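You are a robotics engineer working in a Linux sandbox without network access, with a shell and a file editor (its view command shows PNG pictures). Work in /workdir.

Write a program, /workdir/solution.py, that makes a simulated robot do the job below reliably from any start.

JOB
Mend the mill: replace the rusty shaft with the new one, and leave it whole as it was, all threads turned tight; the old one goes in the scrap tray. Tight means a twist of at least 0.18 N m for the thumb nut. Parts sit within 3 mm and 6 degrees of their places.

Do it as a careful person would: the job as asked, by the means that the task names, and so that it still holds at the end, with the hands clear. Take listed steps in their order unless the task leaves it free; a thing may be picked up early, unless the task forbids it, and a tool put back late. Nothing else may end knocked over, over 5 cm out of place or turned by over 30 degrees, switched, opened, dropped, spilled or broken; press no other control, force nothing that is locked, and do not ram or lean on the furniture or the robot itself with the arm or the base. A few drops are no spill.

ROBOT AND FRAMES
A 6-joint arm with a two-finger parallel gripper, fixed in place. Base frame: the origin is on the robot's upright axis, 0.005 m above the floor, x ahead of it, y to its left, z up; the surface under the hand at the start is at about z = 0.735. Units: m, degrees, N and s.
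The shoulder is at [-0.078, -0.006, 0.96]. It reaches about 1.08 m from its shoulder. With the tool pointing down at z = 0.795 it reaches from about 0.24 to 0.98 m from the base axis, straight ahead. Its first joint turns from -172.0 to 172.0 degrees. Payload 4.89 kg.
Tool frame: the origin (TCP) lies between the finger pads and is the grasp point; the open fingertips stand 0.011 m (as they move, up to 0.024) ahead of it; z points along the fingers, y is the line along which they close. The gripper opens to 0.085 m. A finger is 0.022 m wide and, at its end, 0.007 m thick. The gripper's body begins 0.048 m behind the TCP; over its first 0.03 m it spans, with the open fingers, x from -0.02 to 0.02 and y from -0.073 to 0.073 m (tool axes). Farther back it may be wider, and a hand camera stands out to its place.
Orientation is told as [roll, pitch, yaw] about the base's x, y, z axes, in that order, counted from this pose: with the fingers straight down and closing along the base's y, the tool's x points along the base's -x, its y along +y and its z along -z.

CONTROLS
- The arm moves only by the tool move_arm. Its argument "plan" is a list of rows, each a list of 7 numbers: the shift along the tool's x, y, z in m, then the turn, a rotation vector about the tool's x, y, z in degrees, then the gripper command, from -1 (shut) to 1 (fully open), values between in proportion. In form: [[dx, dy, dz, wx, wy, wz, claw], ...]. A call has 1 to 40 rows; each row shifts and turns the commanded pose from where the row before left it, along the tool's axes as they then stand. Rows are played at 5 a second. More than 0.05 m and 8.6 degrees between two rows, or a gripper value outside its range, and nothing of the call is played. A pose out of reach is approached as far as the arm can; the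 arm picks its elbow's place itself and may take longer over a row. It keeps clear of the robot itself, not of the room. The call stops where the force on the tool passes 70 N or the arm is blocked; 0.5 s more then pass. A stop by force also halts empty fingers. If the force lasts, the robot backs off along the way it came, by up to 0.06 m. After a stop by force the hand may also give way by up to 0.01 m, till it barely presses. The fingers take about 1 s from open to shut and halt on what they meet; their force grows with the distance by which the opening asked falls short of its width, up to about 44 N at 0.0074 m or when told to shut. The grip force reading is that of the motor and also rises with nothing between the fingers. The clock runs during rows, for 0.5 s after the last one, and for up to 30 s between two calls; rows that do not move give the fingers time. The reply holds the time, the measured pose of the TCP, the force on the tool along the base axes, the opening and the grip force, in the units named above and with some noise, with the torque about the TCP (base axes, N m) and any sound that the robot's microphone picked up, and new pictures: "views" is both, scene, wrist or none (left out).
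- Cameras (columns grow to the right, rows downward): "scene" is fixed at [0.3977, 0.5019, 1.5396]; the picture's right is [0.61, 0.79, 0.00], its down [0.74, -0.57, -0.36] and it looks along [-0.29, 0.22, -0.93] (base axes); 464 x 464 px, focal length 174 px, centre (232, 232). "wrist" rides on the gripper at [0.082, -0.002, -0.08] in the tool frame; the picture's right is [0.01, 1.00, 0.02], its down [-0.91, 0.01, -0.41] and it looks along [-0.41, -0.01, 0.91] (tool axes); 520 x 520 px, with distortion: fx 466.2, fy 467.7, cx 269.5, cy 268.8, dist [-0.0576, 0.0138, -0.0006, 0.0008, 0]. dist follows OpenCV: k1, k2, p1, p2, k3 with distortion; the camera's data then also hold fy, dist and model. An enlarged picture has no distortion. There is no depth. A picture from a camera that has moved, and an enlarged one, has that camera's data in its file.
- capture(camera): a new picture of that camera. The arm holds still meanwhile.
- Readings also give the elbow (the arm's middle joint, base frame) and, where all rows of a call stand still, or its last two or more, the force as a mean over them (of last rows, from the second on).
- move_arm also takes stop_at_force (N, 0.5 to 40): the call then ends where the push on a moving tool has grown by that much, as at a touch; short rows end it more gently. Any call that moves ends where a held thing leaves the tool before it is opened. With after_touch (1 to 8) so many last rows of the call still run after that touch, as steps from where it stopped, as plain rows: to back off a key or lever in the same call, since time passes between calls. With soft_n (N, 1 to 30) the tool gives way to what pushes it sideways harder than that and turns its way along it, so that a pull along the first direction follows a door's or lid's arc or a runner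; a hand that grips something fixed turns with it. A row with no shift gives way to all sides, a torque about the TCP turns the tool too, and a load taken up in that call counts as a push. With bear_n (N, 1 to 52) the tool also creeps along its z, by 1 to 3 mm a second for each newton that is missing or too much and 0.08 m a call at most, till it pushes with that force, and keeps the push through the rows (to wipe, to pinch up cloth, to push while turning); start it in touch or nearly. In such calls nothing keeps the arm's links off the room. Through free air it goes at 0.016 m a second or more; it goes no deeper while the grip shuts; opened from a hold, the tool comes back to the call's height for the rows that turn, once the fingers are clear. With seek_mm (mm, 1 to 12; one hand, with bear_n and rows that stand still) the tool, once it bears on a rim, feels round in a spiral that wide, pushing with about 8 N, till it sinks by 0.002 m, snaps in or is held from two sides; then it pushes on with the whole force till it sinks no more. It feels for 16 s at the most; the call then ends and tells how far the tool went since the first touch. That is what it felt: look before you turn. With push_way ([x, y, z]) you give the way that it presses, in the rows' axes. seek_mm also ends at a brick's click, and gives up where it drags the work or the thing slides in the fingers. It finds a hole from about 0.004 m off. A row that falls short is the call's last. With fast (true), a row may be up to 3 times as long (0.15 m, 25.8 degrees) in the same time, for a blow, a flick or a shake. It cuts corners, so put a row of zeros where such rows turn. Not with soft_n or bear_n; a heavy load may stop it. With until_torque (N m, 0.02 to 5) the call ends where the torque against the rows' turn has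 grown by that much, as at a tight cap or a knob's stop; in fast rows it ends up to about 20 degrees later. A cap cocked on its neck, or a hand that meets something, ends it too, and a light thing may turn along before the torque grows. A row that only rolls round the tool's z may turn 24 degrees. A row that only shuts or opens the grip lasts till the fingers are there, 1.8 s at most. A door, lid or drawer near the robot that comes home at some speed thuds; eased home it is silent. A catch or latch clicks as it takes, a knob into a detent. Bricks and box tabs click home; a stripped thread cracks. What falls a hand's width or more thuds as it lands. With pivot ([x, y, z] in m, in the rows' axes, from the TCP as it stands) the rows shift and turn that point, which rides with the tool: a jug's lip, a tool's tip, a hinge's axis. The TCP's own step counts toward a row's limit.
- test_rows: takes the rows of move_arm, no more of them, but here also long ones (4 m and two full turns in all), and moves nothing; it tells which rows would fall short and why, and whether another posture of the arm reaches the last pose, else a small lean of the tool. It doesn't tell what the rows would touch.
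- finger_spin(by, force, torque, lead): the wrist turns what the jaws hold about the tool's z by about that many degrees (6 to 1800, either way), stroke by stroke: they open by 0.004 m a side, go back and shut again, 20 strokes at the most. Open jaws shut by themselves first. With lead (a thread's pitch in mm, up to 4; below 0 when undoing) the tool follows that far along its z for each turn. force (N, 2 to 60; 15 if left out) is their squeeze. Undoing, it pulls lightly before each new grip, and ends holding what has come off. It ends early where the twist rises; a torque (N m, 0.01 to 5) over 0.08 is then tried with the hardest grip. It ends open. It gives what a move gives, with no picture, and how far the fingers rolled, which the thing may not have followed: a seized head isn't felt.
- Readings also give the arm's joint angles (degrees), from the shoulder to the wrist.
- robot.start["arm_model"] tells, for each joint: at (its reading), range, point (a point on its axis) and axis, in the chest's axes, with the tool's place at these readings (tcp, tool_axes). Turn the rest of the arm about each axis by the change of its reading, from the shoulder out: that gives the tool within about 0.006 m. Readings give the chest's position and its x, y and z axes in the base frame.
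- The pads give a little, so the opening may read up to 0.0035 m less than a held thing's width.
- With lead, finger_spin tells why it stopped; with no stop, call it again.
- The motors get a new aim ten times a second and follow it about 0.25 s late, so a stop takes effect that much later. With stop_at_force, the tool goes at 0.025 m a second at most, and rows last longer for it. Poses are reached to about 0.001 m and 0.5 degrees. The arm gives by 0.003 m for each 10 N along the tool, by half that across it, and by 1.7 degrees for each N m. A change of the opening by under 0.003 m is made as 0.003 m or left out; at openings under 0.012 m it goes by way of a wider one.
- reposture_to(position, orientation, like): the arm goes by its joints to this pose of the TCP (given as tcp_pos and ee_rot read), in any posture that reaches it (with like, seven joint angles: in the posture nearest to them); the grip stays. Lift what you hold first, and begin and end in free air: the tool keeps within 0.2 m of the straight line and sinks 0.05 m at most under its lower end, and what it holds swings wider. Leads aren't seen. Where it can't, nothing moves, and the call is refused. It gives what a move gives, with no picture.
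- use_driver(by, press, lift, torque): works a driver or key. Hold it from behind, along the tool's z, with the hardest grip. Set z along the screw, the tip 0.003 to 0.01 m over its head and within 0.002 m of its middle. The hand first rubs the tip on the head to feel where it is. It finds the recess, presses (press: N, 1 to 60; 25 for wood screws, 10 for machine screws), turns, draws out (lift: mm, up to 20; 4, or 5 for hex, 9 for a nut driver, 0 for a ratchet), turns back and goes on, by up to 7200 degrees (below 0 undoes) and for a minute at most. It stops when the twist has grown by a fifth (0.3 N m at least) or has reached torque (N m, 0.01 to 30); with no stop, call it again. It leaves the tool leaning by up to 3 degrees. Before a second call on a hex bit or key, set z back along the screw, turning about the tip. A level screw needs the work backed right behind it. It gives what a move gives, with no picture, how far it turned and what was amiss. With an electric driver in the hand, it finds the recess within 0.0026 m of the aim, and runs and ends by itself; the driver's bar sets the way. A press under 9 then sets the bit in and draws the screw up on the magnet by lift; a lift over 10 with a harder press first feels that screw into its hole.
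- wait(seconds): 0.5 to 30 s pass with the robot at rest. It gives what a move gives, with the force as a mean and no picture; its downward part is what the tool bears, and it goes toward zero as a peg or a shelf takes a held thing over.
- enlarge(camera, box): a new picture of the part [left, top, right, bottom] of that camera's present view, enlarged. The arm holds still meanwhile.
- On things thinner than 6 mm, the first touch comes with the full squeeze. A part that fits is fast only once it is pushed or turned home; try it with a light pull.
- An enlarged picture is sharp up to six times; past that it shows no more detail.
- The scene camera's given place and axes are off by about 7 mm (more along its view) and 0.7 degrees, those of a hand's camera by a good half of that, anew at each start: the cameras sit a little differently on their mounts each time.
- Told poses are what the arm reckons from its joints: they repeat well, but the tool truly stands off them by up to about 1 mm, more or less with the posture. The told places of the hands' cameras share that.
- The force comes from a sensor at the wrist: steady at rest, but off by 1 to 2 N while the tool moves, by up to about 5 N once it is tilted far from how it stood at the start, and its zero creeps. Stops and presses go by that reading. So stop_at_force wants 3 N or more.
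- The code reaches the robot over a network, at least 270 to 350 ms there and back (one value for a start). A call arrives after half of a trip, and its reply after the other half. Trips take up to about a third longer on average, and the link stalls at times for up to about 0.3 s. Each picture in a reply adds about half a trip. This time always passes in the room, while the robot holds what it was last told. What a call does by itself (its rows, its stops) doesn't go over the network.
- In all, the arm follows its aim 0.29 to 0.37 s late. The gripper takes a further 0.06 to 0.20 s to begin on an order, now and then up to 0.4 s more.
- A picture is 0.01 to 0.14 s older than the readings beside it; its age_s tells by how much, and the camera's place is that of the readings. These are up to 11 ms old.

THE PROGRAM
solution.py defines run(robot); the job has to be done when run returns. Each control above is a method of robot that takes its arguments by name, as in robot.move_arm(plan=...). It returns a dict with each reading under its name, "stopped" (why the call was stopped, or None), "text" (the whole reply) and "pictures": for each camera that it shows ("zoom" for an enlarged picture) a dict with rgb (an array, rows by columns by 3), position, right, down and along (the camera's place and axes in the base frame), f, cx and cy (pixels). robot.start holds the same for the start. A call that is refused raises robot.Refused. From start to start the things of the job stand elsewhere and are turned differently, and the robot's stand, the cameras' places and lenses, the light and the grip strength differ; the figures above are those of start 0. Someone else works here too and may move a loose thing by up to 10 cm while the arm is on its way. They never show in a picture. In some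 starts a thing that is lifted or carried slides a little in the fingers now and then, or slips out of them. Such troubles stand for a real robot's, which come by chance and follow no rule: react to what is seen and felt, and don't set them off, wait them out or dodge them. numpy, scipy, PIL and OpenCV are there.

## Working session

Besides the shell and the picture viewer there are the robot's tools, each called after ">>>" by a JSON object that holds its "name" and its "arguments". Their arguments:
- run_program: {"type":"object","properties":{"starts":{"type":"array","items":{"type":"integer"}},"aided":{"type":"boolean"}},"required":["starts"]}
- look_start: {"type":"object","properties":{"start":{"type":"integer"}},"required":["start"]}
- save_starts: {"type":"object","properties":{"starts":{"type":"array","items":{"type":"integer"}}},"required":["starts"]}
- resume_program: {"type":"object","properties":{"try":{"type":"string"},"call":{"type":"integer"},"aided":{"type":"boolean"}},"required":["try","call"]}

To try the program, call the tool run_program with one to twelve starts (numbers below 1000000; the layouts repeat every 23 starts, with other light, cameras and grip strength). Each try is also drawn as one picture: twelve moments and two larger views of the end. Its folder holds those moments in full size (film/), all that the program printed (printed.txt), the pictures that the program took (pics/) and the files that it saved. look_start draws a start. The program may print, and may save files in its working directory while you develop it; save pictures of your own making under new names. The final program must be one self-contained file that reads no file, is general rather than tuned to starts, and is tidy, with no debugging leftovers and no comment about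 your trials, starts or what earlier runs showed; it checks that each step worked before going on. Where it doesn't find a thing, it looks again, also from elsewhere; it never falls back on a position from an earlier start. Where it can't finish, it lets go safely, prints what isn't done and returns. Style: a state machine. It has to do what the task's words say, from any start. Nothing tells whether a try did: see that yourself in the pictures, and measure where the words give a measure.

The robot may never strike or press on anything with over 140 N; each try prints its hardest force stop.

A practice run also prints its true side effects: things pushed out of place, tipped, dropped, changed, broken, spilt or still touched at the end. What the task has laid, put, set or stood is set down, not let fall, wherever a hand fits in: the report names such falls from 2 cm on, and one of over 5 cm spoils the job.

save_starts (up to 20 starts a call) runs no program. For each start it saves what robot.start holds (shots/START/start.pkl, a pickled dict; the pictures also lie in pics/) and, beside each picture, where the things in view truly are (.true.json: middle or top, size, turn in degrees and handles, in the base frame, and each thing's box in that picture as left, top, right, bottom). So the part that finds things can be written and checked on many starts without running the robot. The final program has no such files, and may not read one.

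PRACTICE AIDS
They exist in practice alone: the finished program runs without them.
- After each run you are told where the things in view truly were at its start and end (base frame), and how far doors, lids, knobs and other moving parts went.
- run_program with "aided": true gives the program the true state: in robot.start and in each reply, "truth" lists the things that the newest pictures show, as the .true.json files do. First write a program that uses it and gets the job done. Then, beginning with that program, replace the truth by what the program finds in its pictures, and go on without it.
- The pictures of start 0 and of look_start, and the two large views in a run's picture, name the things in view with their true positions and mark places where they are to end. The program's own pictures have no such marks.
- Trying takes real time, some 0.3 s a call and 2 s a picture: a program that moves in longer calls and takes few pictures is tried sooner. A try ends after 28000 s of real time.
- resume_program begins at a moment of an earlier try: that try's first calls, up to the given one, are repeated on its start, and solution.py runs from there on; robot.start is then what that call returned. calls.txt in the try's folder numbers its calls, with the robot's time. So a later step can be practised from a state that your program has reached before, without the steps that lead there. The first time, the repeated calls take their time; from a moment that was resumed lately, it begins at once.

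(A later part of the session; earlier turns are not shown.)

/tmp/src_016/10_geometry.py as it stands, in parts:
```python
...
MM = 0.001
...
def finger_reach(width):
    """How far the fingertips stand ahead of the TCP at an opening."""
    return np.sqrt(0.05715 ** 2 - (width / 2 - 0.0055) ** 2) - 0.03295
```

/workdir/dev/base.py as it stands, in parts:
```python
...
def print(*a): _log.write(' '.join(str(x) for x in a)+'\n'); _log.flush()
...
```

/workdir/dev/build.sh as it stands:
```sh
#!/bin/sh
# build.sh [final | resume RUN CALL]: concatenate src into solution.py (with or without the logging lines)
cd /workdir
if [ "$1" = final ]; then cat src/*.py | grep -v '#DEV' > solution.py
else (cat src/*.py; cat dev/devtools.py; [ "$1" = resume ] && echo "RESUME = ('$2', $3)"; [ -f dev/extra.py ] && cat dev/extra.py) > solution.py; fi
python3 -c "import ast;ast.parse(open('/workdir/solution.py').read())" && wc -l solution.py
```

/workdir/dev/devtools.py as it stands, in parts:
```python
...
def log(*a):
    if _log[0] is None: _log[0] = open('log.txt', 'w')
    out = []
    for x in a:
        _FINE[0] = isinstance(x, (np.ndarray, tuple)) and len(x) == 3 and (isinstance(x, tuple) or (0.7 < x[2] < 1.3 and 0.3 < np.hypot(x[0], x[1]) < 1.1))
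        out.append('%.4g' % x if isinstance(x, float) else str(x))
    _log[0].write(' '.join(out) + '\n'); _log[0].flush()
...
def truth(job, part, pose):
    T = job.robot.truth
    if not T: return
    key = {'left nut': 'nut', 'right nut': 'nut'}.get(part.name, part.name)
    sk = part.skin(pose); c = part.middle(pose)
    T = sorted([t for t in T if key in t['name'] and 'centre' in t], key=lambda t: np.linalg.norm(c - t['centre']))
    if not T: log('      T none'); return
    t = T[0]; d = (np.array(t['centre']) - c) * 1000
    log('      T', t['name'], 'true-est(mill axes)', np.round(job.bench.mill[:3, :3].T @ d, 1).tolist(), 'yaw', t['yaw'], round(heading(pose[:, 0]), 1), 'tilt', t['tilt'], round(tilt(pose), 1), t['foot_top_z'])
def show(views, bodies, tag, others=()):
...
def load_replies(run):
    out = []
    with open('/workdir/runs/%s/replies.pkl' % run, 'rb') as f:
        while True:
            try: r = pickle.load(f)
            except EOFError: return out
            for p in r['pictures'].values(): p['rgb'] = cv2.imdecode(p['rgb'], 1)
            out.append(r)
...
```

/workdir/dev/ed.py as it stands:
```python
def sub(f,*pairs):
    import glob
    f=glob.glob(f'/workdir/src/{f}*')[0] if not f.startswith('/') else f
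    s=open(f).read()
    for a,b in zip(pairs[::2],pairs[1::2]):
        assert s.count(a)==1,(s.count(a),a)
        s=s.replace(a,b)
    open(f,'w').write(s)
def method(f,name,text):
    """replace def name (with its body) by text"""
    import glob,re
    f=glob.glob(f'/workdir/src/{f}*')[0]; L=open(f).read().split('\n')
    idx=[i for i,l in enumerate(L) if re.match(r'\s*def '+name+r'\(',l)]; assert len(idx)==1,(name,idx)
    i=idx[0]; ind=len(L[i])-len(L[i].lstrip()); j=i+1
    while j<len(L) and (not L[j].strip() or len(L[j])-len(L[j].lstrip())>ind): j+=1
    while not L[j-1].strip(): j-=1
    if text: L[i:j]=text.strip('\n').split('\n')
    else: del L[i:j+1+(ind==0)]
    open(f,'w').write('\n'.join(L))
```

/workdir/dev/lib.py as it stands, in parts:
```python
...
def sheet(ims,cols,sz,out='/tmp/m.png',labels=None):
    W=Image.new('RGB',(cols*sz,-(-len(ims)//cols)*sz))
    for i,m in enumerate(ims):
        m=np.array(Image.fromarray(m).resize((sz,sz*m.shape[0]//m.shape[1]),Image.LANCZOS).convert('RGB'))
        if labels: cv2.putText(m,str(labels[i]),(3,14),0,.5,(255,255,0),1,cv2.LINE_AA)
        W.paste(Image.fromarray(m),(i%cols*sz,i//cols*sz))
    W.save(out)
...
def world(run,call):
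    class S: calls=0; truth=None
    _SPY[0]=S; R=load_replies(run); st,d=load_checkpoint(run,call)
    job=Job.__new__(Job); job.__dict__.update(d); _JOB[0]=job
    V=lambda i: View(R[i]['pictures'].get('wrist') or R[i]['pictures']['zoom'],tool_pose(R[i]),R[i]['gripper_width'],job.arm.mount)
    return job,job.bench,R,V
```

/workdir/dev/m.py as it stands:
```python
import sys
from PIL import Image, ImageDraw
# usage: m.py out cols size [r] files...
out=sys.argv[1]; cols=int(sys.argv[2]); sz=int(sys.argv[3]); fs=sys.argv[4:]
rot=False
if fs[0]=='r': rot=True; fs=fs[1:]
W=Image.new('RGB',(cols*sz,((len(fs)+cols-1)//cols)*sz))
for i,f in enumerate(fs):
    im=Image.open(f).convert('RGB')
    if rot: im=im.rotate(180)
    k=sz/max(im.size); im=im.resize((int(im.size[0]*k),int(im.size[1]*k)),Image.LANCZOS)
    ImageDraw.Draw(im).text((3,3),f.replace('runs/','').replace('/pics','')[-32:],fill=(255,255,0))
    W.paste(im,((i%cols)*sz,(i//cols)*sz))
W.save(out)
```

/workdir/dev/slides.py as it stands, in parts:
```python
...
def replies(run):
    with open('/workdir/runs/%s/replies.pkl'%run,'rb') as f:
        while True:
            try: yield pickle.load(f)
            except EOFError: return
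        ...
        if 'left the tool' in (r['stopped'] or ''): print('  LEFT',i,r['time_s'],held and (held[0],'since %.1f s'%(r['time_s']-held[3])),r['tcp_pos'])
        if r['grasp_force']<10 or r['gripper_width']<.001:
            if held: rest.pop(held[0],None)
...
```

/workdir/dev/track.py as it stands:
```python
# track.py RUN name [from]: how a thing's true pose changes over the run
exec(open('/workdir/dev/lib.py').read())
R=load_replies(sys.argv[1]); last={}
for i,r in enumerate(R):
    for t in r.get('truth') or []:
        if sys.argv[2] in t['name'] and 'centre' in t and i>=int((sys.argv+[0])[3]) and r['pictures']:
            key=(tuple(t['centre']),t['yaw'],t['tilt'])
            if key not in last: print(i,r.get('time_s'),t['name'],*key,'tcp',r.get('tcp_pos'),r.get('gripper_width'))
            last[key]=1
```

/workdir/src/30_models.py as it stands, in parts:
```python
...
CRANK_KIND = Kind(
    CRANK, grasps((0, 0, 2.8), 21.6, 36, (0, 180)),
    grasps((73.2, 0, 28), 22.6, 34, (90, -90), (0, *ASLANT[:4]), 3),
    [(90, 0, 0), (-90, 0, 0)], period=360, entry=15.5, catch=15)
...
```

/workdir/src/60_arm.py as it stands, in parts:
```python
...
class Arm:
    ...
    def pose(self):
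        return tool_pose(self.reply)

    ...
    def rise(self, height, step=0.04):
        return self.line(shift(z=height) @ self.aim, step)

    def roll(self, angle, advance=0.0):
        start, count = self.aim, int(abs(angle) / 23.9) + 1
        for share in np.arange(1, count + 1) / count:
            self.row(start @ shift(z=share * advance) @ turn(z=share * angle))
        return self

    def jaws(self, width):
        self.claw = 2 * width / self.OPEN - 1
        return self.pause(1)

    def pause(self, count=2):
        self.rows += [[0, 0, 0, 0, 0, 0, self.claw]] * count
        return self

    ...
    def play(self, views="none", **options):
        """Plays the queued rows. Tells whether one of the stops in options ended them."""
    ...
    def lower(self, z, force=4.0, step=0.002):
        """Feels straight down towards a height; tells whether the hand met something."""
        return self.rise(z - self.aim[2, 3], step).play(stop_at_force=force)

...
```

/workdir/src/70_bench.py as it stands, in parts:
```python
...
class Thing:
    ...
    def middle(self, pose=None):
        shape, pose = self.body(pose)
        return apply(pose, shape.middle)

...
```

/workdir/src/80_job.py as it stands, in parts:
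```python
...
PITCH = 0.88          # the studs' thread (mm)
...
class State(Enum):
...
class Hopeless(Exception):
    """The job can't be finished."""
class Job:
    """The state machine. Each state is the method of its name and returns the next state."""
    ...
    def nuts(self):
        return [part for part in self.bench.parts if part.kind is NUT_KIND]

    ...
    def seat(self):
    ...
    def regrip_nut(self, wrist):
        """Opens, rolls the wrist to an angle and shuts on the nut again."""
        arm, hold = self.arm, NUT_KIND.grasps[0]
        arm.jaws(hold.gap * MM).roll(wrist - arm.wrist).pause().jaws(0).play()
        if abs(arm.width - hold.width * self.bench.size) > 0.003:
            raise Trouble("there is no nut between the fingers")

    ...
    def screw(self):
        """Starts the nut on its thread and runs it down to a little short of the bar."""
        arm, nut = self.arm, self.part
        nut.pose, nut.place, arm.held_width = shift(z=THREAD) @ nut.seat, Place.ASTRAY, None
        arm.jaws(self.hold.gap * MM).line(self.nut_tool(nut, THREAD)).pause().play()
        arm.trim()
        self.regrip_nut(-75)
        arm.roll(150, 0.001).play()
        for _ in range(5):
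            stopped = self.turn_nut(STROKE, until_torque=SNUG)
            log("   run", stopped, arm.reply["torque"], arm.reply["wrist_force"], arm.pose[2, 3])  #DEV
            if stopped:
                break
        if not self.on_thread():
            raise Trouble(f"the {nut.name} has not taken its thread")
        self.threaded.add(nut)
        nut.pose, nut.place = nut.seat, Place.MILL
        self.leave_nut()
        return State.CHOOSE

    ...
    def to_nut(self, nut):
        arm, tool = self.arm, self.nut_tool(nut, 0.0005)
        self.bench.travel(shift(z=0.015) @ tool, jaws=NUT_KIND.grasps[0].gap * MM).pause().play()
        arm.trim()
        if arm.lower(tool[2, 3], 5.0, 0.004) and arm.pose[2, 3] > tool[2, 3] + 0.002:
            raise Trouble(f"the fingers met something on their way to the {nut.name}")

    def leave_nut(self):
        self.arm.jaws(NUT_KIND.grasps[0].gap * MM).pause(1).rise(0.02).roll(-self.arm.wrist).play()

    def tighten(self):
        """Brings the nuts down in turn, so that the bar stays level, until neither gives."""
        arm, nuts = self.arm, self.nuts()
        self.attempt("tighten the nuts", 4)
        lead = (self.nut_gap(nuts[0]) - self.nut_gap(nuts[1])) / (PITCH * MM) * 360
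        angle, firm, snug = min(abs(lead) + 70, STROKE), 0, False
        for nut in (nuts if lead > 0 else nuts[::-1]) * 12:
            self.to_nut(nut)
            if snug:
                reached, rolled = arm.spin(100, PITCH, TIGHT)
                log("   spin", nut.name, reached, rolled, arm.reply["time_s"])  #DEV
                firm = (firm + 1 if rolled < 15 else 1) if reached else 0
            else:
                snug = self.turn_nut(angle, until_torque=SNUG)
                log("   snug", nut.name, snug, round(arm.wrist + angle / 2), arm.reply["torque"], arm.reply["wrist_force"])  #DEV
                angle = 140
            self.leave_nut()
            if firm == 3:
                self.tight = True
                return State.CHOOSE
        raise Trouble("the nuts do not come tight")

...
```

```bash
cd /workdir && python3 dev/slides.py '019*' 2>&1 | grep -v heard | cut -c1-150; python3 dev/track.py 019_start9 crank 396; ls runs/019_start6/ck | tr '\n' ' ' | tail -c 200; cat > /tmp/t.py <<'E'
import sys; sys.dont_write_bytecode=True
sys.argv=['x']; exec(open('/workdir/dev/slides.py').read())
for run in sorted(glob.glob('runs/019*')+glob.glob('runs/016*')):
    print(run,max(r.get('grasp_force',0) for r in replies(run[5:])))
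E
python3 /tmp/t.py
```

```text
== 019_start1
  slide 17 74.2 mill crank [-0.5 -0.2 -0. ] tilt 4 since 3.9 s
  slide 18 78.2 mill crank [ 0.1  0.1 -0.1] tilt -9 since 7.9 s
  LEFT 140 490.3 ('new shaft', 'since 5.4 s') [0.7616, 0.2212, 0.9687]
  LEFT 195 697.9 ('new shaft', 'since 6.0 s') [0.4482, 0.0673, 0.9399]
  slide 208 745.2 new shaft [ 2.3  0.3 -0.2] tilt -96 since 9.7 s
  slide 238 837.9 brass hopper [-1.   0.7  5. ] tilt 3 since 8.7 s
  slide 239 841.4 brass hopper [ 0.   0.1 -0.8] tilt -3 since 12.2 s
== 019_start10
  slide 15 65.1 mill crank [-0.2  0.9 -0. ] tilt -2 since 7.4 s
  LEFT 242 796.2 ('thumb nut', 'since 5.1 s') [0.2308, 0.603, 0.8811]
== 019_start17
  slide 19 83.1 mill crank [ 0.2 -0.7  0.8] tilt -2 since 7.3 s
  LEFT 205 673.2 ('bridge bar', 'since 5.5 s') [0.2129, 0.6067, 0.9619]
== 019_start6
  slide 18 76.1 mill crank [0.9 0.3 0.2] tilt -3 since 7.2 s
== 019_start7
  slide 15 61.2 mill crank [-0.2  0.9  0.7] tilt -3 since 7.2 s
  LEFT 54 182.3 ('thumb nut', 'since 6.3 s') [0.4867, 0.478, 0.9764]
  LEFT 148 493.3 ('new shaft', 'since 4.9 s') [0.5527, 0.5724, 0.9694]
== 019_start9
  slide 19 82.1 mill crank [-0.6  0.6  0.7] tilt -3 since 7.4 s
  slide 107 363.5 bridge bar [-0.1  1.2  2.4] tilt 0 since 9.1 s
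  LEFT 255 872.6 ('thumb nut', 'since 5.8 s') [0.1982, 0.7171, 0.9711]
398 1381.2 mill crank (0.29, 0.611, 0.762) -44.0 0 tcp [0.2619, 0.6389, 0.7664] 0.0218
400 1384.4 mill crank (0.29, 0.611, 0.775) -44.0 0 tcp [0.2618, 0.6386, 0.7792] 0.0218
401 1389.3 mill crank (0.379, 0.737, 0.96) -41.0 0 tcp [0.3485, 0.7627, 0.9637] 0.0218
405 1399.6 mill crank (0.379, 0.735, 0.933) -43.0 2 tcp [0.349, 0.7624, 0.9804] 0.0363
209.pkl 212.pkl 215.pkl 232.pkl 234.pkl 237.pkl 240.pkl 243.pkl 260.pkl 364.pkl 365.pkl 469.pkl 470.pkl 572.pkl 573.pkl 676.pkl 682.pkl 685.pkl 688.pkl 692.pkl 698.pkl 701.pkl 704.pkl 709.pkl 714.pkl runs/016_start0 44.7
runs/016_start1 38.4
runs/016_start12 44.7
runs/016_start13 45.9
runs/016_start17 42.6
runs/016_start4 40.7
runs/019_start1 38.5
runs/019_start10 44.6
runs/019_start17 42.6
runs/019_start6 41.6
runs/019_start7 32.3
runs/019_start9 40.4
```

```bash
cd /workdir && awk '/RECOVER new shaft/{p=1} /sits new shaft/{if(p){print; exit}} p' runs/019_start1/log.txt | grep -v '^CHOOSE\|^GRASP\|^LIFT' | sed 's/true-est(mill axes)//; s/new shaft//' | cut -c1-125 | head -90; tail -12 runs/019_start7/log.txt | cut -c1-150; python3 dev/m.py /tmp/m.png 4 380 runs/019_start7/ov/15[0-9]_confirm*.jpg $(ls runs/019_start1/ov/1[4-9]*_{confirm0,seen0}.jpg | head -10)
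```

```text
RECOVER  t 490.3 call 140
   FALLEN  mill frame [-25.0, 148.0, 12.0] tilt 98 tool [11.0, 74.0, 236.0]
LOCATE  t 492.9 call 142
   search  (0, 0, 0) -25 [0.6478 0.0056 0.7327]
   search  (0, 97.5, 0) 104 [0.7876 0.2191 0.7534]
   on mill  [(-246, [0.682, 0.239, 0.805], 2), (-167, [0.677, 0.196, 0.809], 0), (-187, [0.737, 0.297, 0.836], 105)]
   confirm  108 [0.7876 0.2190 0.7534] 98
      T   [-0.1, -0.7, -0.4] yaw 32 -148.1 tilt 98 97.5 [0.718, 0.772]
   plan 9.56 ((0, 0, 55), 11.5, 28, 0, 97, 6) rel yaw 14
   seen 45 42 [0.3 0.5 -0.1] [-0.1 -0.0 -0.0]
      T   [0.4, -0.9, -0.4] yaw 32 -148 tilt 98 97.5 [0.718, 0.772]
   gripped 0.0117 [0.1 -0.0 0.0]
      T   [-0.1, 0.2, -0.5] yaw 26 -148 tilt 98 97.5 [0.718, 0.772]
   grip 28 gain 11 px 4.2 [-1.6 0.1 2.9] [0.0 -2.3 0.1] w 0.0117 
      T   [-0.1, -0.8, -0.3] yaw 26 -148 tilt 98 97.4 [0.729, 0.784]
PARK  t 561 call 155
   spot [0.4107 0.0260 0.7534]
   grip 41 gain -2 px 2.6 [-0.7 0.1 0.3] [-0.0 1.1 -0.2] w 0.0117 
      T   [-0.6, 0.1, 0.0] yaw 42 -131.2 tilt 98 97.4 [0.902, 0.957]
   spot [0.4107 0.0260 0.7534]
   grip 39 gain -10 px 3.4 [-1.3 -0.0 2.6] [0.0 -2.3 0.0] w 0.0117 
      T   [0.2, -0.4, -0.1] yaw 45 -128.3 tilt 98 97.4 [0.768, 0.823]
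   set down at -0.8 True
LOCATE  t 580.3 call 160
   confirm  89 [0.4112 0.0260 0.7495] 97
      T   [-1.8, -2.3, 2.9] yaw 51 -131 tilt 98 97 [0.718, 0.772]
   plan 9.83 ((0, 0, 55), 11.5, 28, 0, 97, 6) rel yaw 38
   seen 57 -7 [0.5 1.1 -0.0] [-2.3 -0.0 -0.3]
      T   [0.8, -0.7, 2.9] yaw 51 -129.2 tilt 98 97 [0.718, 0.772]
   gripped 0.0117 [-0.2 -0.1 -0.1]
      T   [-0.1, -0.1, 2.9] yaw 1 -131.5 tilt 98 97 [0.716, 0.774]
   grip 24 gain 34 px 4.9 [-1.6 0.1 1.1] [0.0 1.4 0.1] w 0.0117 SLID
      T   [1.1, -0.6, 5.6] yaw 0 -131.5 tilt 98 98.4 [0.728, 0.786]
PARK  t 607.2 call 168
   spot [0.4107 0.0260 0.7534]
   grip 31 gain 1 px 1.7 [-0.1 -0.5 0.1] [-0.0 0.4 -0.2] w 0.0117 
      T   [1.6, -0.5, 5.4] yaw -1 -130 tilt 97 97.5 [0.907, 0.963]
   spot [0.4107 0.0260 0.7534]
   grip 33 gain 2 px 1.9 [0.2 -0.2 0.4] [-0.0 0.4 -0.1] w 0.0117 
      T   [1.2, -0.6, 5.3] yaw -2 -130 tilt 97 97.5 [0.773, 0.83]
   set down at -5.3 True
LOCATE  t 624.6 call 173
   confirm  84 [0.4118 0.0242 0.7482] 98
      T   [-0.8, -2.8, 4.9] yaw -6 -131 tilt 97 97.6 [0.715, 0.775]
   plan 9.84 ((0, 0, 55), 11.5, 28, 0, 97, 6) rel yaw 40
   seen 30 -6 [-0.1 0.6 0.0] [-1.6 0.0 -0.2]
      T   [0.8, -1.3, 4.8] yaw -6 -128.7 tilt 97 97.6 [0.715, 0.775]
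   gripped 0.0117 [-0.1 -1.2 -0.0]
      T   [-0.1, -0.6, 4.9] yaw -9 -129.2 tilt 97 97.6 [0.715, 0.775]
   grip 21 gain 37 px 4 [-0.9 1.0 -1.0] [0.1 1.6 1.0] w 0.0117 SLID
      T   [0.6, -1.1, 5.9] yaw -9 -129.4 tilt 97 99.1 [0.727, 0.787]
PARK  t 651.3 call 181
   spot [0.4107 0.0260 0.7534]
   grip 23 gain 2 px 1.9 [-0.4031 0.3711 1.0307] [0.0 -1.0 0.1] w 0.0117 
      T   [0.6, -0.8, 5.8] yaw -14 -130.5 tilt 96 97.6 [0.906, 0.964]
   spot [0.4107 0.0260 0.7534]
   grip 35 gain -2 px 4.9 [0.5 0.3 -2.9] [0.0 -1.1 0.3] w 0.0117 
      T   [0.5, -1.2, 5.2] yaw -14 -130.5 tilt 96 97.6 [0.773, 0.83]
   set down at -5 True
LOCATE  t 668.6 call 186
   confirm  31 [0.4134 0.0234 0.7493] 97
      T   [-1.6, -3.5, 2.8] yaw -7 -131.4 tilt 97 96.7 [0.715, 0.775]
   plan 9.86 ((0, 0, 55), 11.5, 28, 0, 97, 6) rel yaw 41
   seen 50 -44 [-3.1 2.8 0.0] [0.4 0.0 0.0]
      T   [0.7, -0.7, 2.7] yaw -7 -129.5 tilt 97 96.7 [0.715, 0.775]
   gripped 0.0117 [0.3 -1.6 0.0]
      T   [0.3, -0.9, 2.7] yaw -19 -127.9 tilt 97 96.7 [0.714, 0.777]
   grip 20 gain 22 px 5.7 [-0.4 1.1 -2.1] [0.1 2.6 0.8] w 0.0117 SLID
      T   [0.7, -0.5, 3.4] yaw -19 -128.3 tilt 97 99.3 [0.726, 0.789]
PARK  t 695.1 call 194
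   spot [0.4107 0.0260 0.7534]
   stop: stopped in row 6: the held thing left the tool; the commanded pose is now the measured one [0.4482, 0.0673, 0.9399] 
!! TROUBLE Trouble('the part left the fingers')
RECOVER  t 697.9 call 195
   FALLEN  mill frame [164.0, -211.0, 12.0] tilt 98 tool [186.0, -228.0, 207.0]
LOCATE  t 700.7 call 197
   search  (0, 0, 0) -30 [0.4248 0.1778 0.7327]
   search  (0, 97.5, 0) 130 [0.4226 0.0468 0.7534]
   confirm  109 [0.4232 0.0456 0.7534] 98
      T   [-2.6, -1.5, -0.4] yaw 43 -138.7 tilt 98 97.5 [0.718, 0.772]
   plan 4.5 ((0, 0, 60), 11.5, 28, 90, 60, 5) rel yaw 29
   seen 18 9 [-0.3 1.1 -0.0] [-0.0 0.8 0.1]
      T   [-2.1, -1.8, -0.4] yaw 43 -49.5 tilt 98 97.5 [0.718, 0.772]
   gripped 0.012 [0.4 -0.5 -0.2]
      T   [-0.6, 0.2, -0.2] yaw 14 -48.4 tilt 98 97.5 [0.717, 0.773]
   grip 34 gain -4 px 1.3 [-0.8 0.5 2.0] [-0.2 -1.1 0.3] w 0.012 
      T   [-0.6, 0.1, -0.4] yaw 14 -48.4 tilt 98 97.5 [0.729, 0.786]
SEAT  t 738.9 call 207
   grip 30 gain -1 px 1.3 [-0.4 0.2 1.6] [0.0 -0.6 -0.0] w 0.012 
      T   [-0.6, -0.9, -1.4] yaw -180 -93.8 tilt 1 0.1 [0.916, 1.037]
CHOOSE new shaft t 495.6 call 150
LOCATE new shaft t 495.6 call 150
   search new shaft (0, 0, 0) -7 [0.7443 0.4109 0.7472]
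   search new shaft (0, 97.5, 0) 94 [0.5438 0.5688 0.7679]
   on mill new shaft [(-197, [0.476, 0.665, 0.818], 3), (-143, [0.522, 0.623, 0.825], 1), (-126, [0.577, 0.655, 0.844], 99)]
   confirm new shaft 124 [0.5433 0.5693 0.7679] 98
      T new shaft true-est(mill axes) [0.5, 0.1, 1.0] yaw 119 62.4 tilt 97 97.5 [0.731, 0.79]
GRASP new shaft t 546.5 call 157
   plan inf ((0, 0, 94), 11.5, 28, 90, 25, 12) rel yaw -75
!! TROUBLE Hopeless("the hand can't get at the new shaft")
GIVE_UP new shaft t 546.5 call 157
WITHDRAW new shaft t 546.5 call 157
```

View /tmp/m.png

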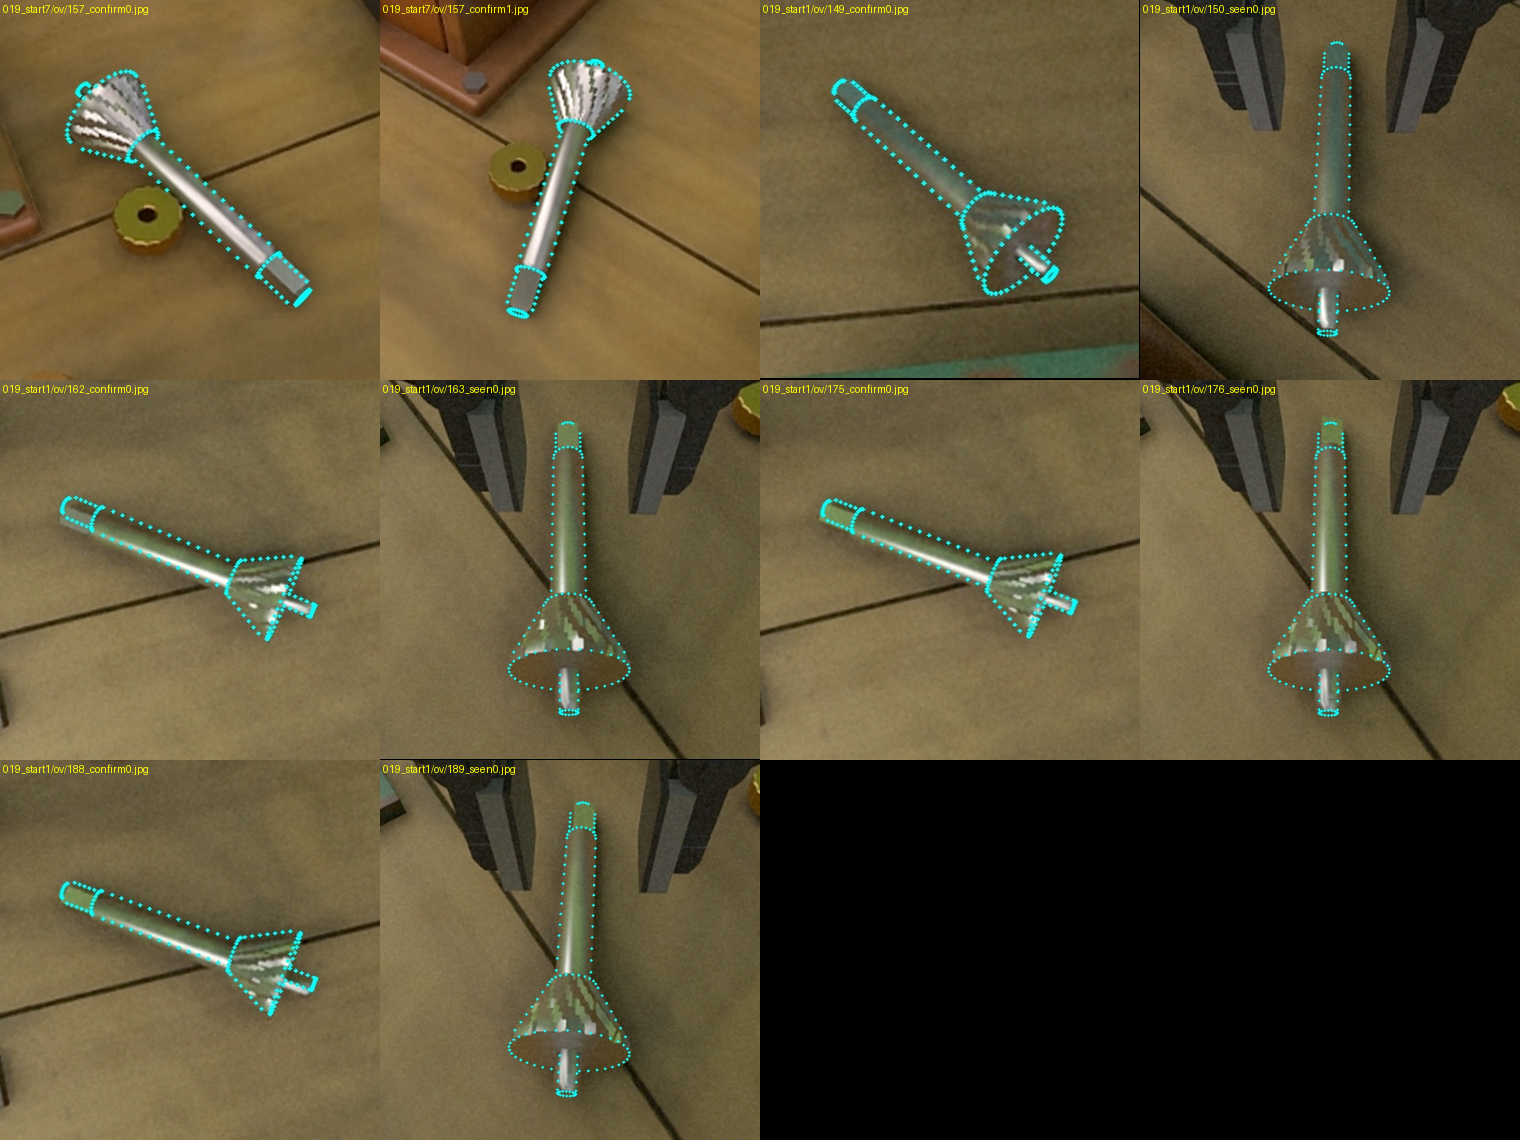

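```bash
cd /workdir && cat > dev/calls.py <<'E'
# calls.py RUN first last
import sys; sys.dont_write_bytecode=True
a=sys.argv[1:]; sys.argv=['x']; exec(open('/workdir/dev/slides.py').read())
for i,r in enumerate(replies(a[0])):
    if int(a[1])<=i<=int(a[2]):
        n,k=r['_call']; print(i,r.get('time_s'),n[:6],len(k.get('plan',[])),{x:y for x,y in k.items() if x not in('plan','views')},r.get('tcp_pos'),r.get('ee_rot'),'F',r.get('wrist_force'),'T',r.get('torque'),r.get('gripper_width'),(r.get('stopped') or '')[:50])
E
python3 dev/calls.py 019_start9 401 405; for s in 1 6 10 17; do grep -A9 'SEAT crank' runs/019_start$s/log.txt | grep -A4 down | cut -c1-120| head -3; done; cat > /tmp/t.py <<'E'
import sys; sys.dont_write_bytecode=True
exec(open('/workdir/dev/lib.py').read())
R=load_replies('019_start9')
sheet([R[i]['pictures']['wrist']['rgb'][::-1,::-1] for i in (401,405,406,408,409,410)],3,500)
E
python3 /tmp/t.py
```

```text
401 1389.3 move_a 18 {} [0.3485, 0.7627, 0.9637] [0.1, -0.1, 139.5] F [-0.5, 1.2, -0.8] T [-0.13, -0.03, -0.01] 0.0218 
402 1391.2 move_a 3 {} [0.3487, 0.7626, 0.9572] [0.1, -0.1, 139.5] F [-1.2, 0.9, -1.1] T [-0.09, -0.14, 0.0] 0.0218 
403 1394.8 move_a 12 {'stop_at_force': 4.0} [0.3488, 0.7625, 0.9355] [0.1, -0.1, 139.5] F [-0.7, 0.8, 0.2] T [-0.09, -0.06, -0.01] 0.0218 stopped in row 12: the force on the tool changed b
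404 1396.4 move_a 3 {} [0.3487, 0.7627, 0.9356] [0.1, -0.2, 136.4] F [-0.8, 0.8, -1.2] T [-0.05, -0.04, 0.0] 0.0218 
405 1399.6 move_a 9 {} [0.349, 0.7624, 0.9804] [0.1, -0.2, 135.9] F [-1.1, 0.4, -0.7] T [-0.06, -0.14, -0.01] 0.0363 
   down -0.7
   sits crank 93 0.3 [-0.5 -0.2 0.5] [0.1392 0.5692 0.9824]
      T mill crank true-est(mill axes) [-0.4, -0.1, 0.4] yaw -93 -93.9 tilt 2 2.8 [0.898, 0.946]
   down -0.9
   sits crank 82 0.58 [0.5 0.8 -0.3] [2.4 -1.0 0.6]
      T mill crank true-est(mill axes) [1.0, 0.8, 1.6] yaw -49 -48.8 tilt 2 2.8 [0.889, 0.935]
   down -0.8
   sits crank 65 0.48 [-0.0 -0.1 -1.2] [1.6 -1.0 0.3]
      T mill crank true-est(mill axes) [-0.3, -1.3, -0.1] yaw -40 -39.8 tilt 2 2.8 [0.891, 0.935]
   down -1.2
   sits crank 60 0.35 [-0.1 -0.3 -0.8] [-0.9 -1.2 -0.7]
      T mill crank true-est(mill axes) [-0.6, -1.0, 0.5] yaw -48 -48.1 tilt 2 2.8 [0.904, 0.948]
```

View /tmp/m.png

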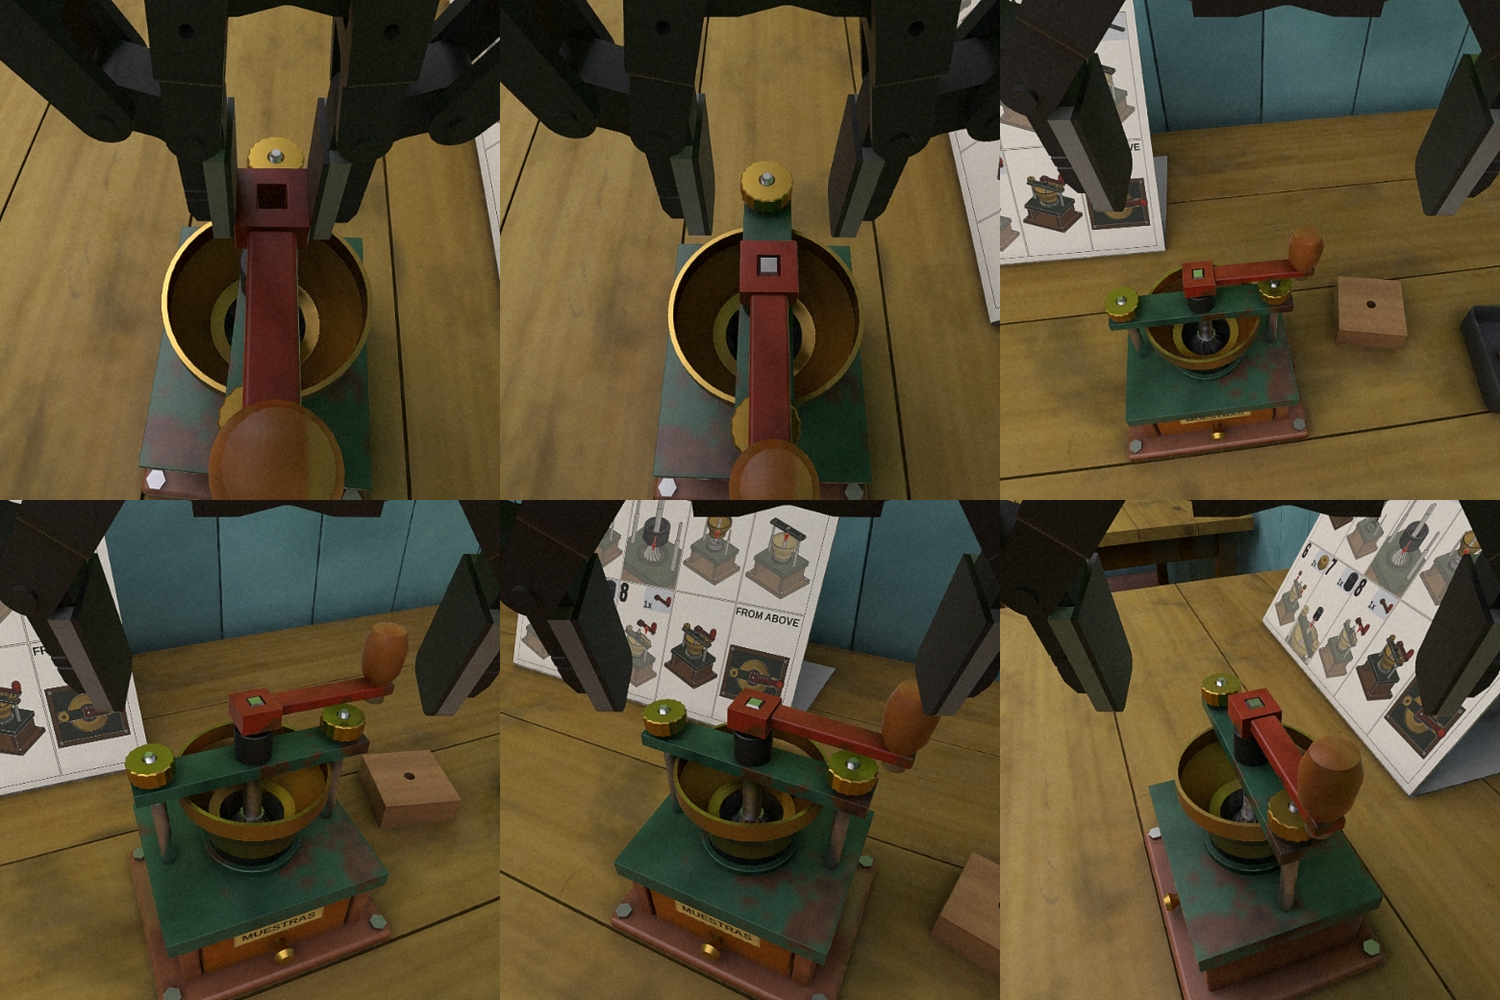

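```bash
cd /workdir && cat > dev/extra.py <<'E'
def tr(job, tag):
    r = job.robot.capture(camera='wrist')
    log(tag, job.arm.reply['tcp_pos'], job.arm.width, job.arm.reply['wrist_force'], [(t['name'][-5:], t['centre'], t['yaw'], t['tilt'], t['foot_top_z']) for t in r['truth'] if t['name'] in ('mill crank', 'spacer collar', 'new shaft')])
def _release(self, place):
    arm, part = self.arm, self.part
    tr(self, 'held')
    part.pose, part.place, arm.held_width = arm.pose @ self.grip, place, None
    arm.jaws(self.hold.gap * MM).pause().play(); tr(self, 'open')
    arm.rise(0.02, 0.01).play(); tr(self, 'up')
    for i in range(2):
        arm.jaws(0.0125).pause().play()
        goal = part.seat[2, 3] + 12.4 * part.size + finger_reach(0.0125)
        log(arm.lower(goal - 0.003), arm.pose[2, 3] - goal); tr(self, 'pressed')
        arm.rise(0.004, 0.001).rise(0.012, 0.005).play(); tr(self, 'up')
    self.robot.wait(seconds=20); tr(self, 'later')
    raise Hopeless('x')
Job.release = _release
E
dev/build.sh resume 019_start9 400
```

```text
1907 solution.py
```

>>> {"name": "resume_program", "arguments": {"try": "019_start9", "call": 400, "aided": true}}

```text
start 9: the program ran to its end; ended at 1446 s after 22 calls; force stops 0; side effects: none; picture: runs/020_start9/film.png
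truly, at the start (base frame, m): new shaft middle [0.429, 0.627, 0.8], turned -117.0 degrees; brass hopper middle [0.35, 0.762, 0.856], turned -44.0 degrees; bridge bar middle [0.35, 0.762, 0.884], turned -44.0 degrees; mill crank middle [0.378, 0.734, 0.93], turned -44.0 degrees; scrap tray top [0.582, 0.49, 0.744], turned -52.0 degrees
truly, at the end (base frame, m): new shaft middle [0.35, 0.761, 0.865], turned -134.0 degrees; ring burr middle [0.35, 0.762, 0.828], turned -44.0 degrees; brass hopper middle [0.35, 0.762, 0.856], turned -45.0 degrees; bridge bar middle [0.35, 0.762, 0.884], turned -45.0 degrees; mill crank middle [0.379, 0.734, 0.93], turned -44.0 degrees; thumb nut middle [0.309, 0.802, 0.896], turned 99.0 degrees; thumb nut middle [0.391, 0.722, 0.896], turned -174.0 degrees; rusty shaft middle [0.586, 0.492, 0.757], turned 35.0 degrees; scrap tray top [0.582, 0.49, 0.744], turned -52.0 degrees; grounds box middle [0.34, 0.752, 0.775], turned -44.0 degrees; wooden block middle [0.512, 0.675, 0.755], turned -58.0 degrees; leaflet middle [0.365, 1.14, 0.873], turned -46.0 degrees
seat: x
Not done: the crank is not in the mill.
```

```bash
cd /workdir; cut -c1-290 runs/020_start9/log.txt
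```

```text
SEAT crank t 1384 call 400
   grip 58 gain -3 px 5.2 [1.8 0.0 -1.8] [0.1 2.0 -0.4] w 0.0218 
      T mill crank true-est(mill axes) [0.8, 0.5, 0.4] yaw -41 -40.7 tilt 0 0.1 [0.937, 0.983]
   down -0.2
held [0.3484, 0.7626, 0.9357] 0.0218 [-1.6, 0.3, -0.4] [('shaft', [0.35, 0.762, 0.864], -132.0, 0, [0.804, 0.925]), ('ollar', [0.35, 0.762, 0.899], -45.0, 0, [0.889, 0.909]), ('crank', [0.377, 0.735, 0.931], -44.0, 0, [0.909, 0.954])]
open [0.3484, 0.7626, 0.9357] 0.0363 [-1.0, 0.7, -0.3] [('shaft', [0.35, 0.761, 0.865], -134.0, 1, [0.804, 0.925]), ('ollar', [0.351, 0.762, 0.899], -45.0, 0, [0.889, 0.909]), ('crank', [0.379, 0.734, 0.93], -44.0, 2, [0.906, 0.955])]
up [0.3485, 0.7628, 0.9557] 0.0363 [-1.1, 0.8, -0.3] [('shaft', [0.35, 0.761, 0.865], -134.0, 1, [0.804, 0.925]), ('ollar', [0.351, 0.762, 0.899], -45.0, 0, [0.889, 0.909]), ('crank', [0.379, 0.734, 0.93], -44.0, 2, [0.906, 0.955])]
True -6.639e-05
pressed [0.3483, 0.7627, 0.9465] 0.0125 [-0.4, 0.6, 1.4] [('shaft', [0.35, 0.761, 0.865], -134.0, 1, [0.804, 0.925]), ('ollar', [0.351, 0.762, 0.899], -45.0, 0, [0.889, 0.909]), ('crank', [0.378, 0.735, 0.931], -44.0, 1, [0.908, 0.954])]
up [0.3487, 0.7625, 0.9621] 0.0125 [-0.7, 0.9, -0.6] [('shaft', [0.35, 0.761, 0.865], -134.0, 1, [0.804, 0.925]), ('ollar', [0.351, 0.762, 0.899], -45.0, 0, [0.889, 0.909]), ('crank', [0.379, 0.734, 0.93], -44.0, 2, [0.906, 0.955])]
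True 0.0001336
pressed [0.3484, 0.7626, 0.9467] 0.0125 [-0.4, 0.7, 2.1] [('shaft', [0.35, 0.761, 0.865], -134.0, 1, [0.804, 0.925]), ('ollar', [0.351, 0.762, 0.899], -45.0, 1, [0.889, 0.909]), ('crank', [0.379, 0.734, 0.93], -44.0, 2, [0.906, 0.954])]
up [0.3481, 0.7624, 0.9622] 0.0125 [-0.9, 0.7, -0.7] [('shaft', [0.35, 0.761, 0.865], -134.0, 1, [0.804, 0.925]), ('ollar', [0.351, 0.762, 0.899], -45.0, 1, [0.889, 0.909]), ('crank', [0.379, 0.734, 0.93], -44.0, 2, [0.906, 0.955])]
later [0.3481, 0.7624, 0.9622] 0.0125 [-0.9, 0.7, -0.7] [('shaft', [0.35, 0.761, 0.865], -134.0, 1, [0.804, 0.925]), ('ollar', [0.351, 0.762, 0.899], -45.0, 1, [0.889, 0.909]), ('crank', [0.379, 0.734, 0.93], -44.0, 2, [0.906, 0.955])]
!! TROUBLE Hopeless('x')
GIVE_UP crank t 1422 call 421
WITHDRAW crank t 1422 call 421
```

```bash
cd /workdir && cat > dev/extra.py <<'E'
def yaw(job, nut):
    r = job.robot.capture(camera='wrist')
    t = min([t for t in r['truth'] if 'nut' in t['name']], key=lambda t: np.linalg.norm(nut.middle() - t['centre']))
    return t['yaw']
def _exp(self):
    arm, nut = self.arm, self.nuts()[0]
    self.to_nut(nut)
    log('yaw', yaw(self, nut))
    for k, force in enumerate((30, 30, 30, 30, 60, 60, 60)):
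        w = arm.wrist
        arm.reply = r = self.robot.finger_spin(by=200, lead=PITCH, force=force, torque=0.28); arm.aim = arm.pose
        log('spin', force, r['stopped'], r['fingers rolled'], r['strokes'], round(arm.wrist - w), 'yaw', yaw(self, nut))
        arm.jaws(0.035).roll(-arm.wrist + 7 * k).pause().play()
    self.regrip_nut(0)
    arm.pause(3).play(); log('rest', arm.reply['torque'], arm.reply['grasp_force'], arm.width)
    out = []
    for i in range(14):
        arm.roll(1.5).roll(1.5).play(); out.append((arm.reply['torque'][2], arm.width))
    log(out, yaw(self, nut))
    self.leave_nut()
    return State.DONE
Job.locate = _exp
E
dev/build.sh
```

```text
1911 solution.py
```

>>> {"name": "run_program", "arguments": {"starts": [6,7], "aided": true}}

```text
start 6: the program ran to its end; ended at 221 s after 52 calls; force stops 0; side effects: the hand isn't clear of mill collar; picture: runs/021_start6/film.png
truly, at the start (base frame, m): new shaft middle [0.595, 0.492, 0.789], turned 126.0 degrees; brass hopper middle [0.416, 0.572, 0.841], turned -49.0 degrees; bridge bar middle [0.416, 0.572, 0.868], turned -49.0 degrees; mill crank middle [0.441, 0.544, 0.912], turned -49.0 degrees; scrap tray top [0.612, 0.292, 0.734], turned -49.0 degrees; scrap tray middle [0.612, 0.292, 0.748], turned -49.0 degrees; wooden block middle [0.528, 0.487, 0.745], turned -56.0 degrees
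truly, at the end (base frame, m): new shaft middle [0.595, 0.492, 0.789], turned 126.0 degrees; ring burr middle [0.416, 0.573, 0.815], turned -49.0 degrees; brass hopper middle [0.416, 0.573, 0.842], turned -48.0 degrees; bridge bar middle [0.415, 0.573, 0.869], turned -48.0 degrees; spacer collar middle [0.415, 0.573, 0.883], turned -48.0 degrees; mill crank middle [0.44, 0.545, 0.913], turned -48.0 degrees; thumb nut middle [0.38, 0.613, 0.879], turned 83.0 degrees; rusty shaft middle [0.416, 0.573, 0.849], turned -48.0 degrees; scrap tray top [0.612, 0.292, 0.734], turned -49.0 degrees; grounds box middle [0.406, 0.564, 0.764], turned -49.0 degrees; wooden block middle [0.528, 0.487, 0.745], turned -56.0 degrees; leaflet middle [0.428, 0.914, 0.857], turned -31.0 degrees; scrap tray middle [0.612, 0.292, 0.748], turned -49.0 degrees

start 7: the program ran to its end; ended at 214 s after 50 calls; force stops 0; side effects: the hand isn't clear of mill crank; picture: runs/021_start7/film.png
truly, at the start (base frame, m): new shaft middle [0.556, 0.577, 0.808], turned -158.0 degrees; ring burr middle [0.481, 0.671, 0.835], turned -48.0 degrees; brass hopper middle [0.481, 0.671, 0.863], turned -48.0 degrees; bridge bar middle [0.481, 0.671, 0.891], turned -48.0 degrees; mill crank middle [0.507, 0.642, 0.936], turned -48.0 degrees; thumb nut middle [0.443, 0.713, 0.904], turned -77.0 degrees; rusty shaft middle [0.481, 0.671, 0.871], turned -48.0 degrees; scrap tray top [0.676, 0.387, 0.752], turned -51.0 degrees; scrap tray middle [0.676, 0.387, 0.765], turned -51.0 degrees
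truly, at the end (base frame, m): new shaft middle [0.556, 0.577, 0.808], turned -158.0 degrees; ring burr middle [0.481, 0.671, 0.835], turned -48.0 degrees; brass hopper middle [0.481, 0.672, 0.863], turned -47.0 degrees; bridge bar middle [0.48, 0.672, 0.891], turned -47.0 degrees; spacer collar middle [0.48, 0.672, 0.906], turned -47.0 degrees; mill crank middle [0.507, 0.644, 0.937], turned -47.0 degrees; thumb nut middle [0.443, 0.713, 0.902], turned 58.0 degrees; rusty shaft middle [0.481, 0.672, 0.871], turned -47.0 degrees; scrap tray top [0.676, 0.387, 0.752], turned -51.0 degrees; grounds box middle [0.471, 0.662, 0.783], turned -48.0 degrees; wooden block middle [0.723, 0.541, 0.763], turned -23.0 degrees; leaflet middle [0.347, 1.096, 0.879], turned -53.0 degrees; scrap tray middle [0.676, 0.387, 0.765], turned -51.0 degrees
```

```bash
cd /workdir; for s in 6 7; do tail -n 10 runs/021_start$s/log.txt; done
```

```text
yaw 109
spin 30 None 200 3 20 yaw -89
spin 30 None 200 3 20 yaw 69
spin 30 None 200 3 20 yaw -130
spin 30 the twist at the wrist rose to the torque asked for 105 3 71 yaw 111
spin 60 the twist at the wrist rose to the torque asked for 1 2 6 yaw 105
spin 60 the twist at the wrist rose to the torque asked for 1 2 6 yaw 103
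spin 60 the twist at the wrist rose to the torque asked for 20 2 24 yaw 101
rest [0.0, 0.03, 0.05] 41 0.024
[(0.16, 0.024), (0.19, 0.024), (0.2, 0.0243), (0.2, 0.0243), (0.2, 0.0243), (0.19, 0.0243), (0.18, 0.0243), (0.15, 0.024), (0.11, 0.024), (0.08, 0.024), (-0.01, 0.0237), (0.13, 0.0231), (0.17, 0.0231), (0.21, 0.0231)] 83
yaw -77
spin 30 None 200 3 20 yaw 83
spin 30 None 200 3 20 yaw -116
spin 30 None 200 3 20 yaw 43
spin 30 None 200 3 20 yaw -159
spin 60 the twist at the wrist rose to the torque asked for 81 3 119 yaw 94
spin 60 the twist at the wrist rose to the torque asked for 1 2 9 yaw 91
spin 60 the twist at the wrist rose to the torque asked for 1 2 6 yaw 88
rest [0.01, 0.02, 0.02] 31.8 0.024
[(0.18, 0.024), (0.21, 0.024), (0.22, 0.024), (0.28, 0.0244), (0.33, 0.0244), (0.3, 0.0244), (0.3, 0.0244), (0.32, 0.0244), (0.34, 0.0244), (0.33, 0.0248), (0.31, 0.0248), (0.32, 0.0248), (0.32, 0.0248), (0.3, 0.0252)] 58
```

```bash
cd /workdir && cat > /tmp/e.py <<'E'
import sys; sys.path.insert(0,'/workdir/dev'); sys.dont_write_bytecode=True
from ed import *
sub('80','''                firm = (firm + 1 if rolled < 15 else 1) if reached else 0
''','''                firm = firm + 1 if reached else 0
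''','if firm == 3:','if firm == 4:')
E
python3 /tmp/e.py; cat > dev/extra.py <<'E'
def yaw(job, nut, r=None):
    r = r or job.robot.capture(camera='wrist')
    t = min([t for t in r['truth'] if 'nut' in t['name']], key=lambda t: np.linalg.norm(nut.middle() - t['centre']))
    return t['yaw']
_locate = Job.locate
def _exp(self):
    if self.part.kind is CRANK_KIND: return _locate(self)
    self.tighten()
    arm = self.arm
    for nut in self.nuts():
        self.to_nut(nut)
        self.regrip_nut(0)
        arm.pause(3).play(); log('rest', arm.reply['torque'], arm.reply['grasp_force'], arm.width, yaw(self, nut))
        for tq in (0.12, 0.16, 0.2, 0.24, 0.28, 0.34) if nut is self.nuts()[0] else (-0.08, -0.12, -0.16, -0.2, -0.24, -0.3):
            self.regrip_nut(0); w = arm.wrist; t0 = arm.reply['torque'][2]; w0 = arm.width
            for i in range(16): arm.roll(np.sign(tq) * 1.0)
            st = arm.play(views='wrist', until_torque=abs(tq))
            log('until', tq, st, 'rolled', arm.wrist - w, 'T', t0, arm.reply['torque'][2], 'w', w0, arm.width, 'yaw', yaw(self, nut, arm.reply))
        self.leave_nut()
    return State.DONE
Job.locate = _exp
E
dev/build.sh
```

```text
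1910 solution.py
```

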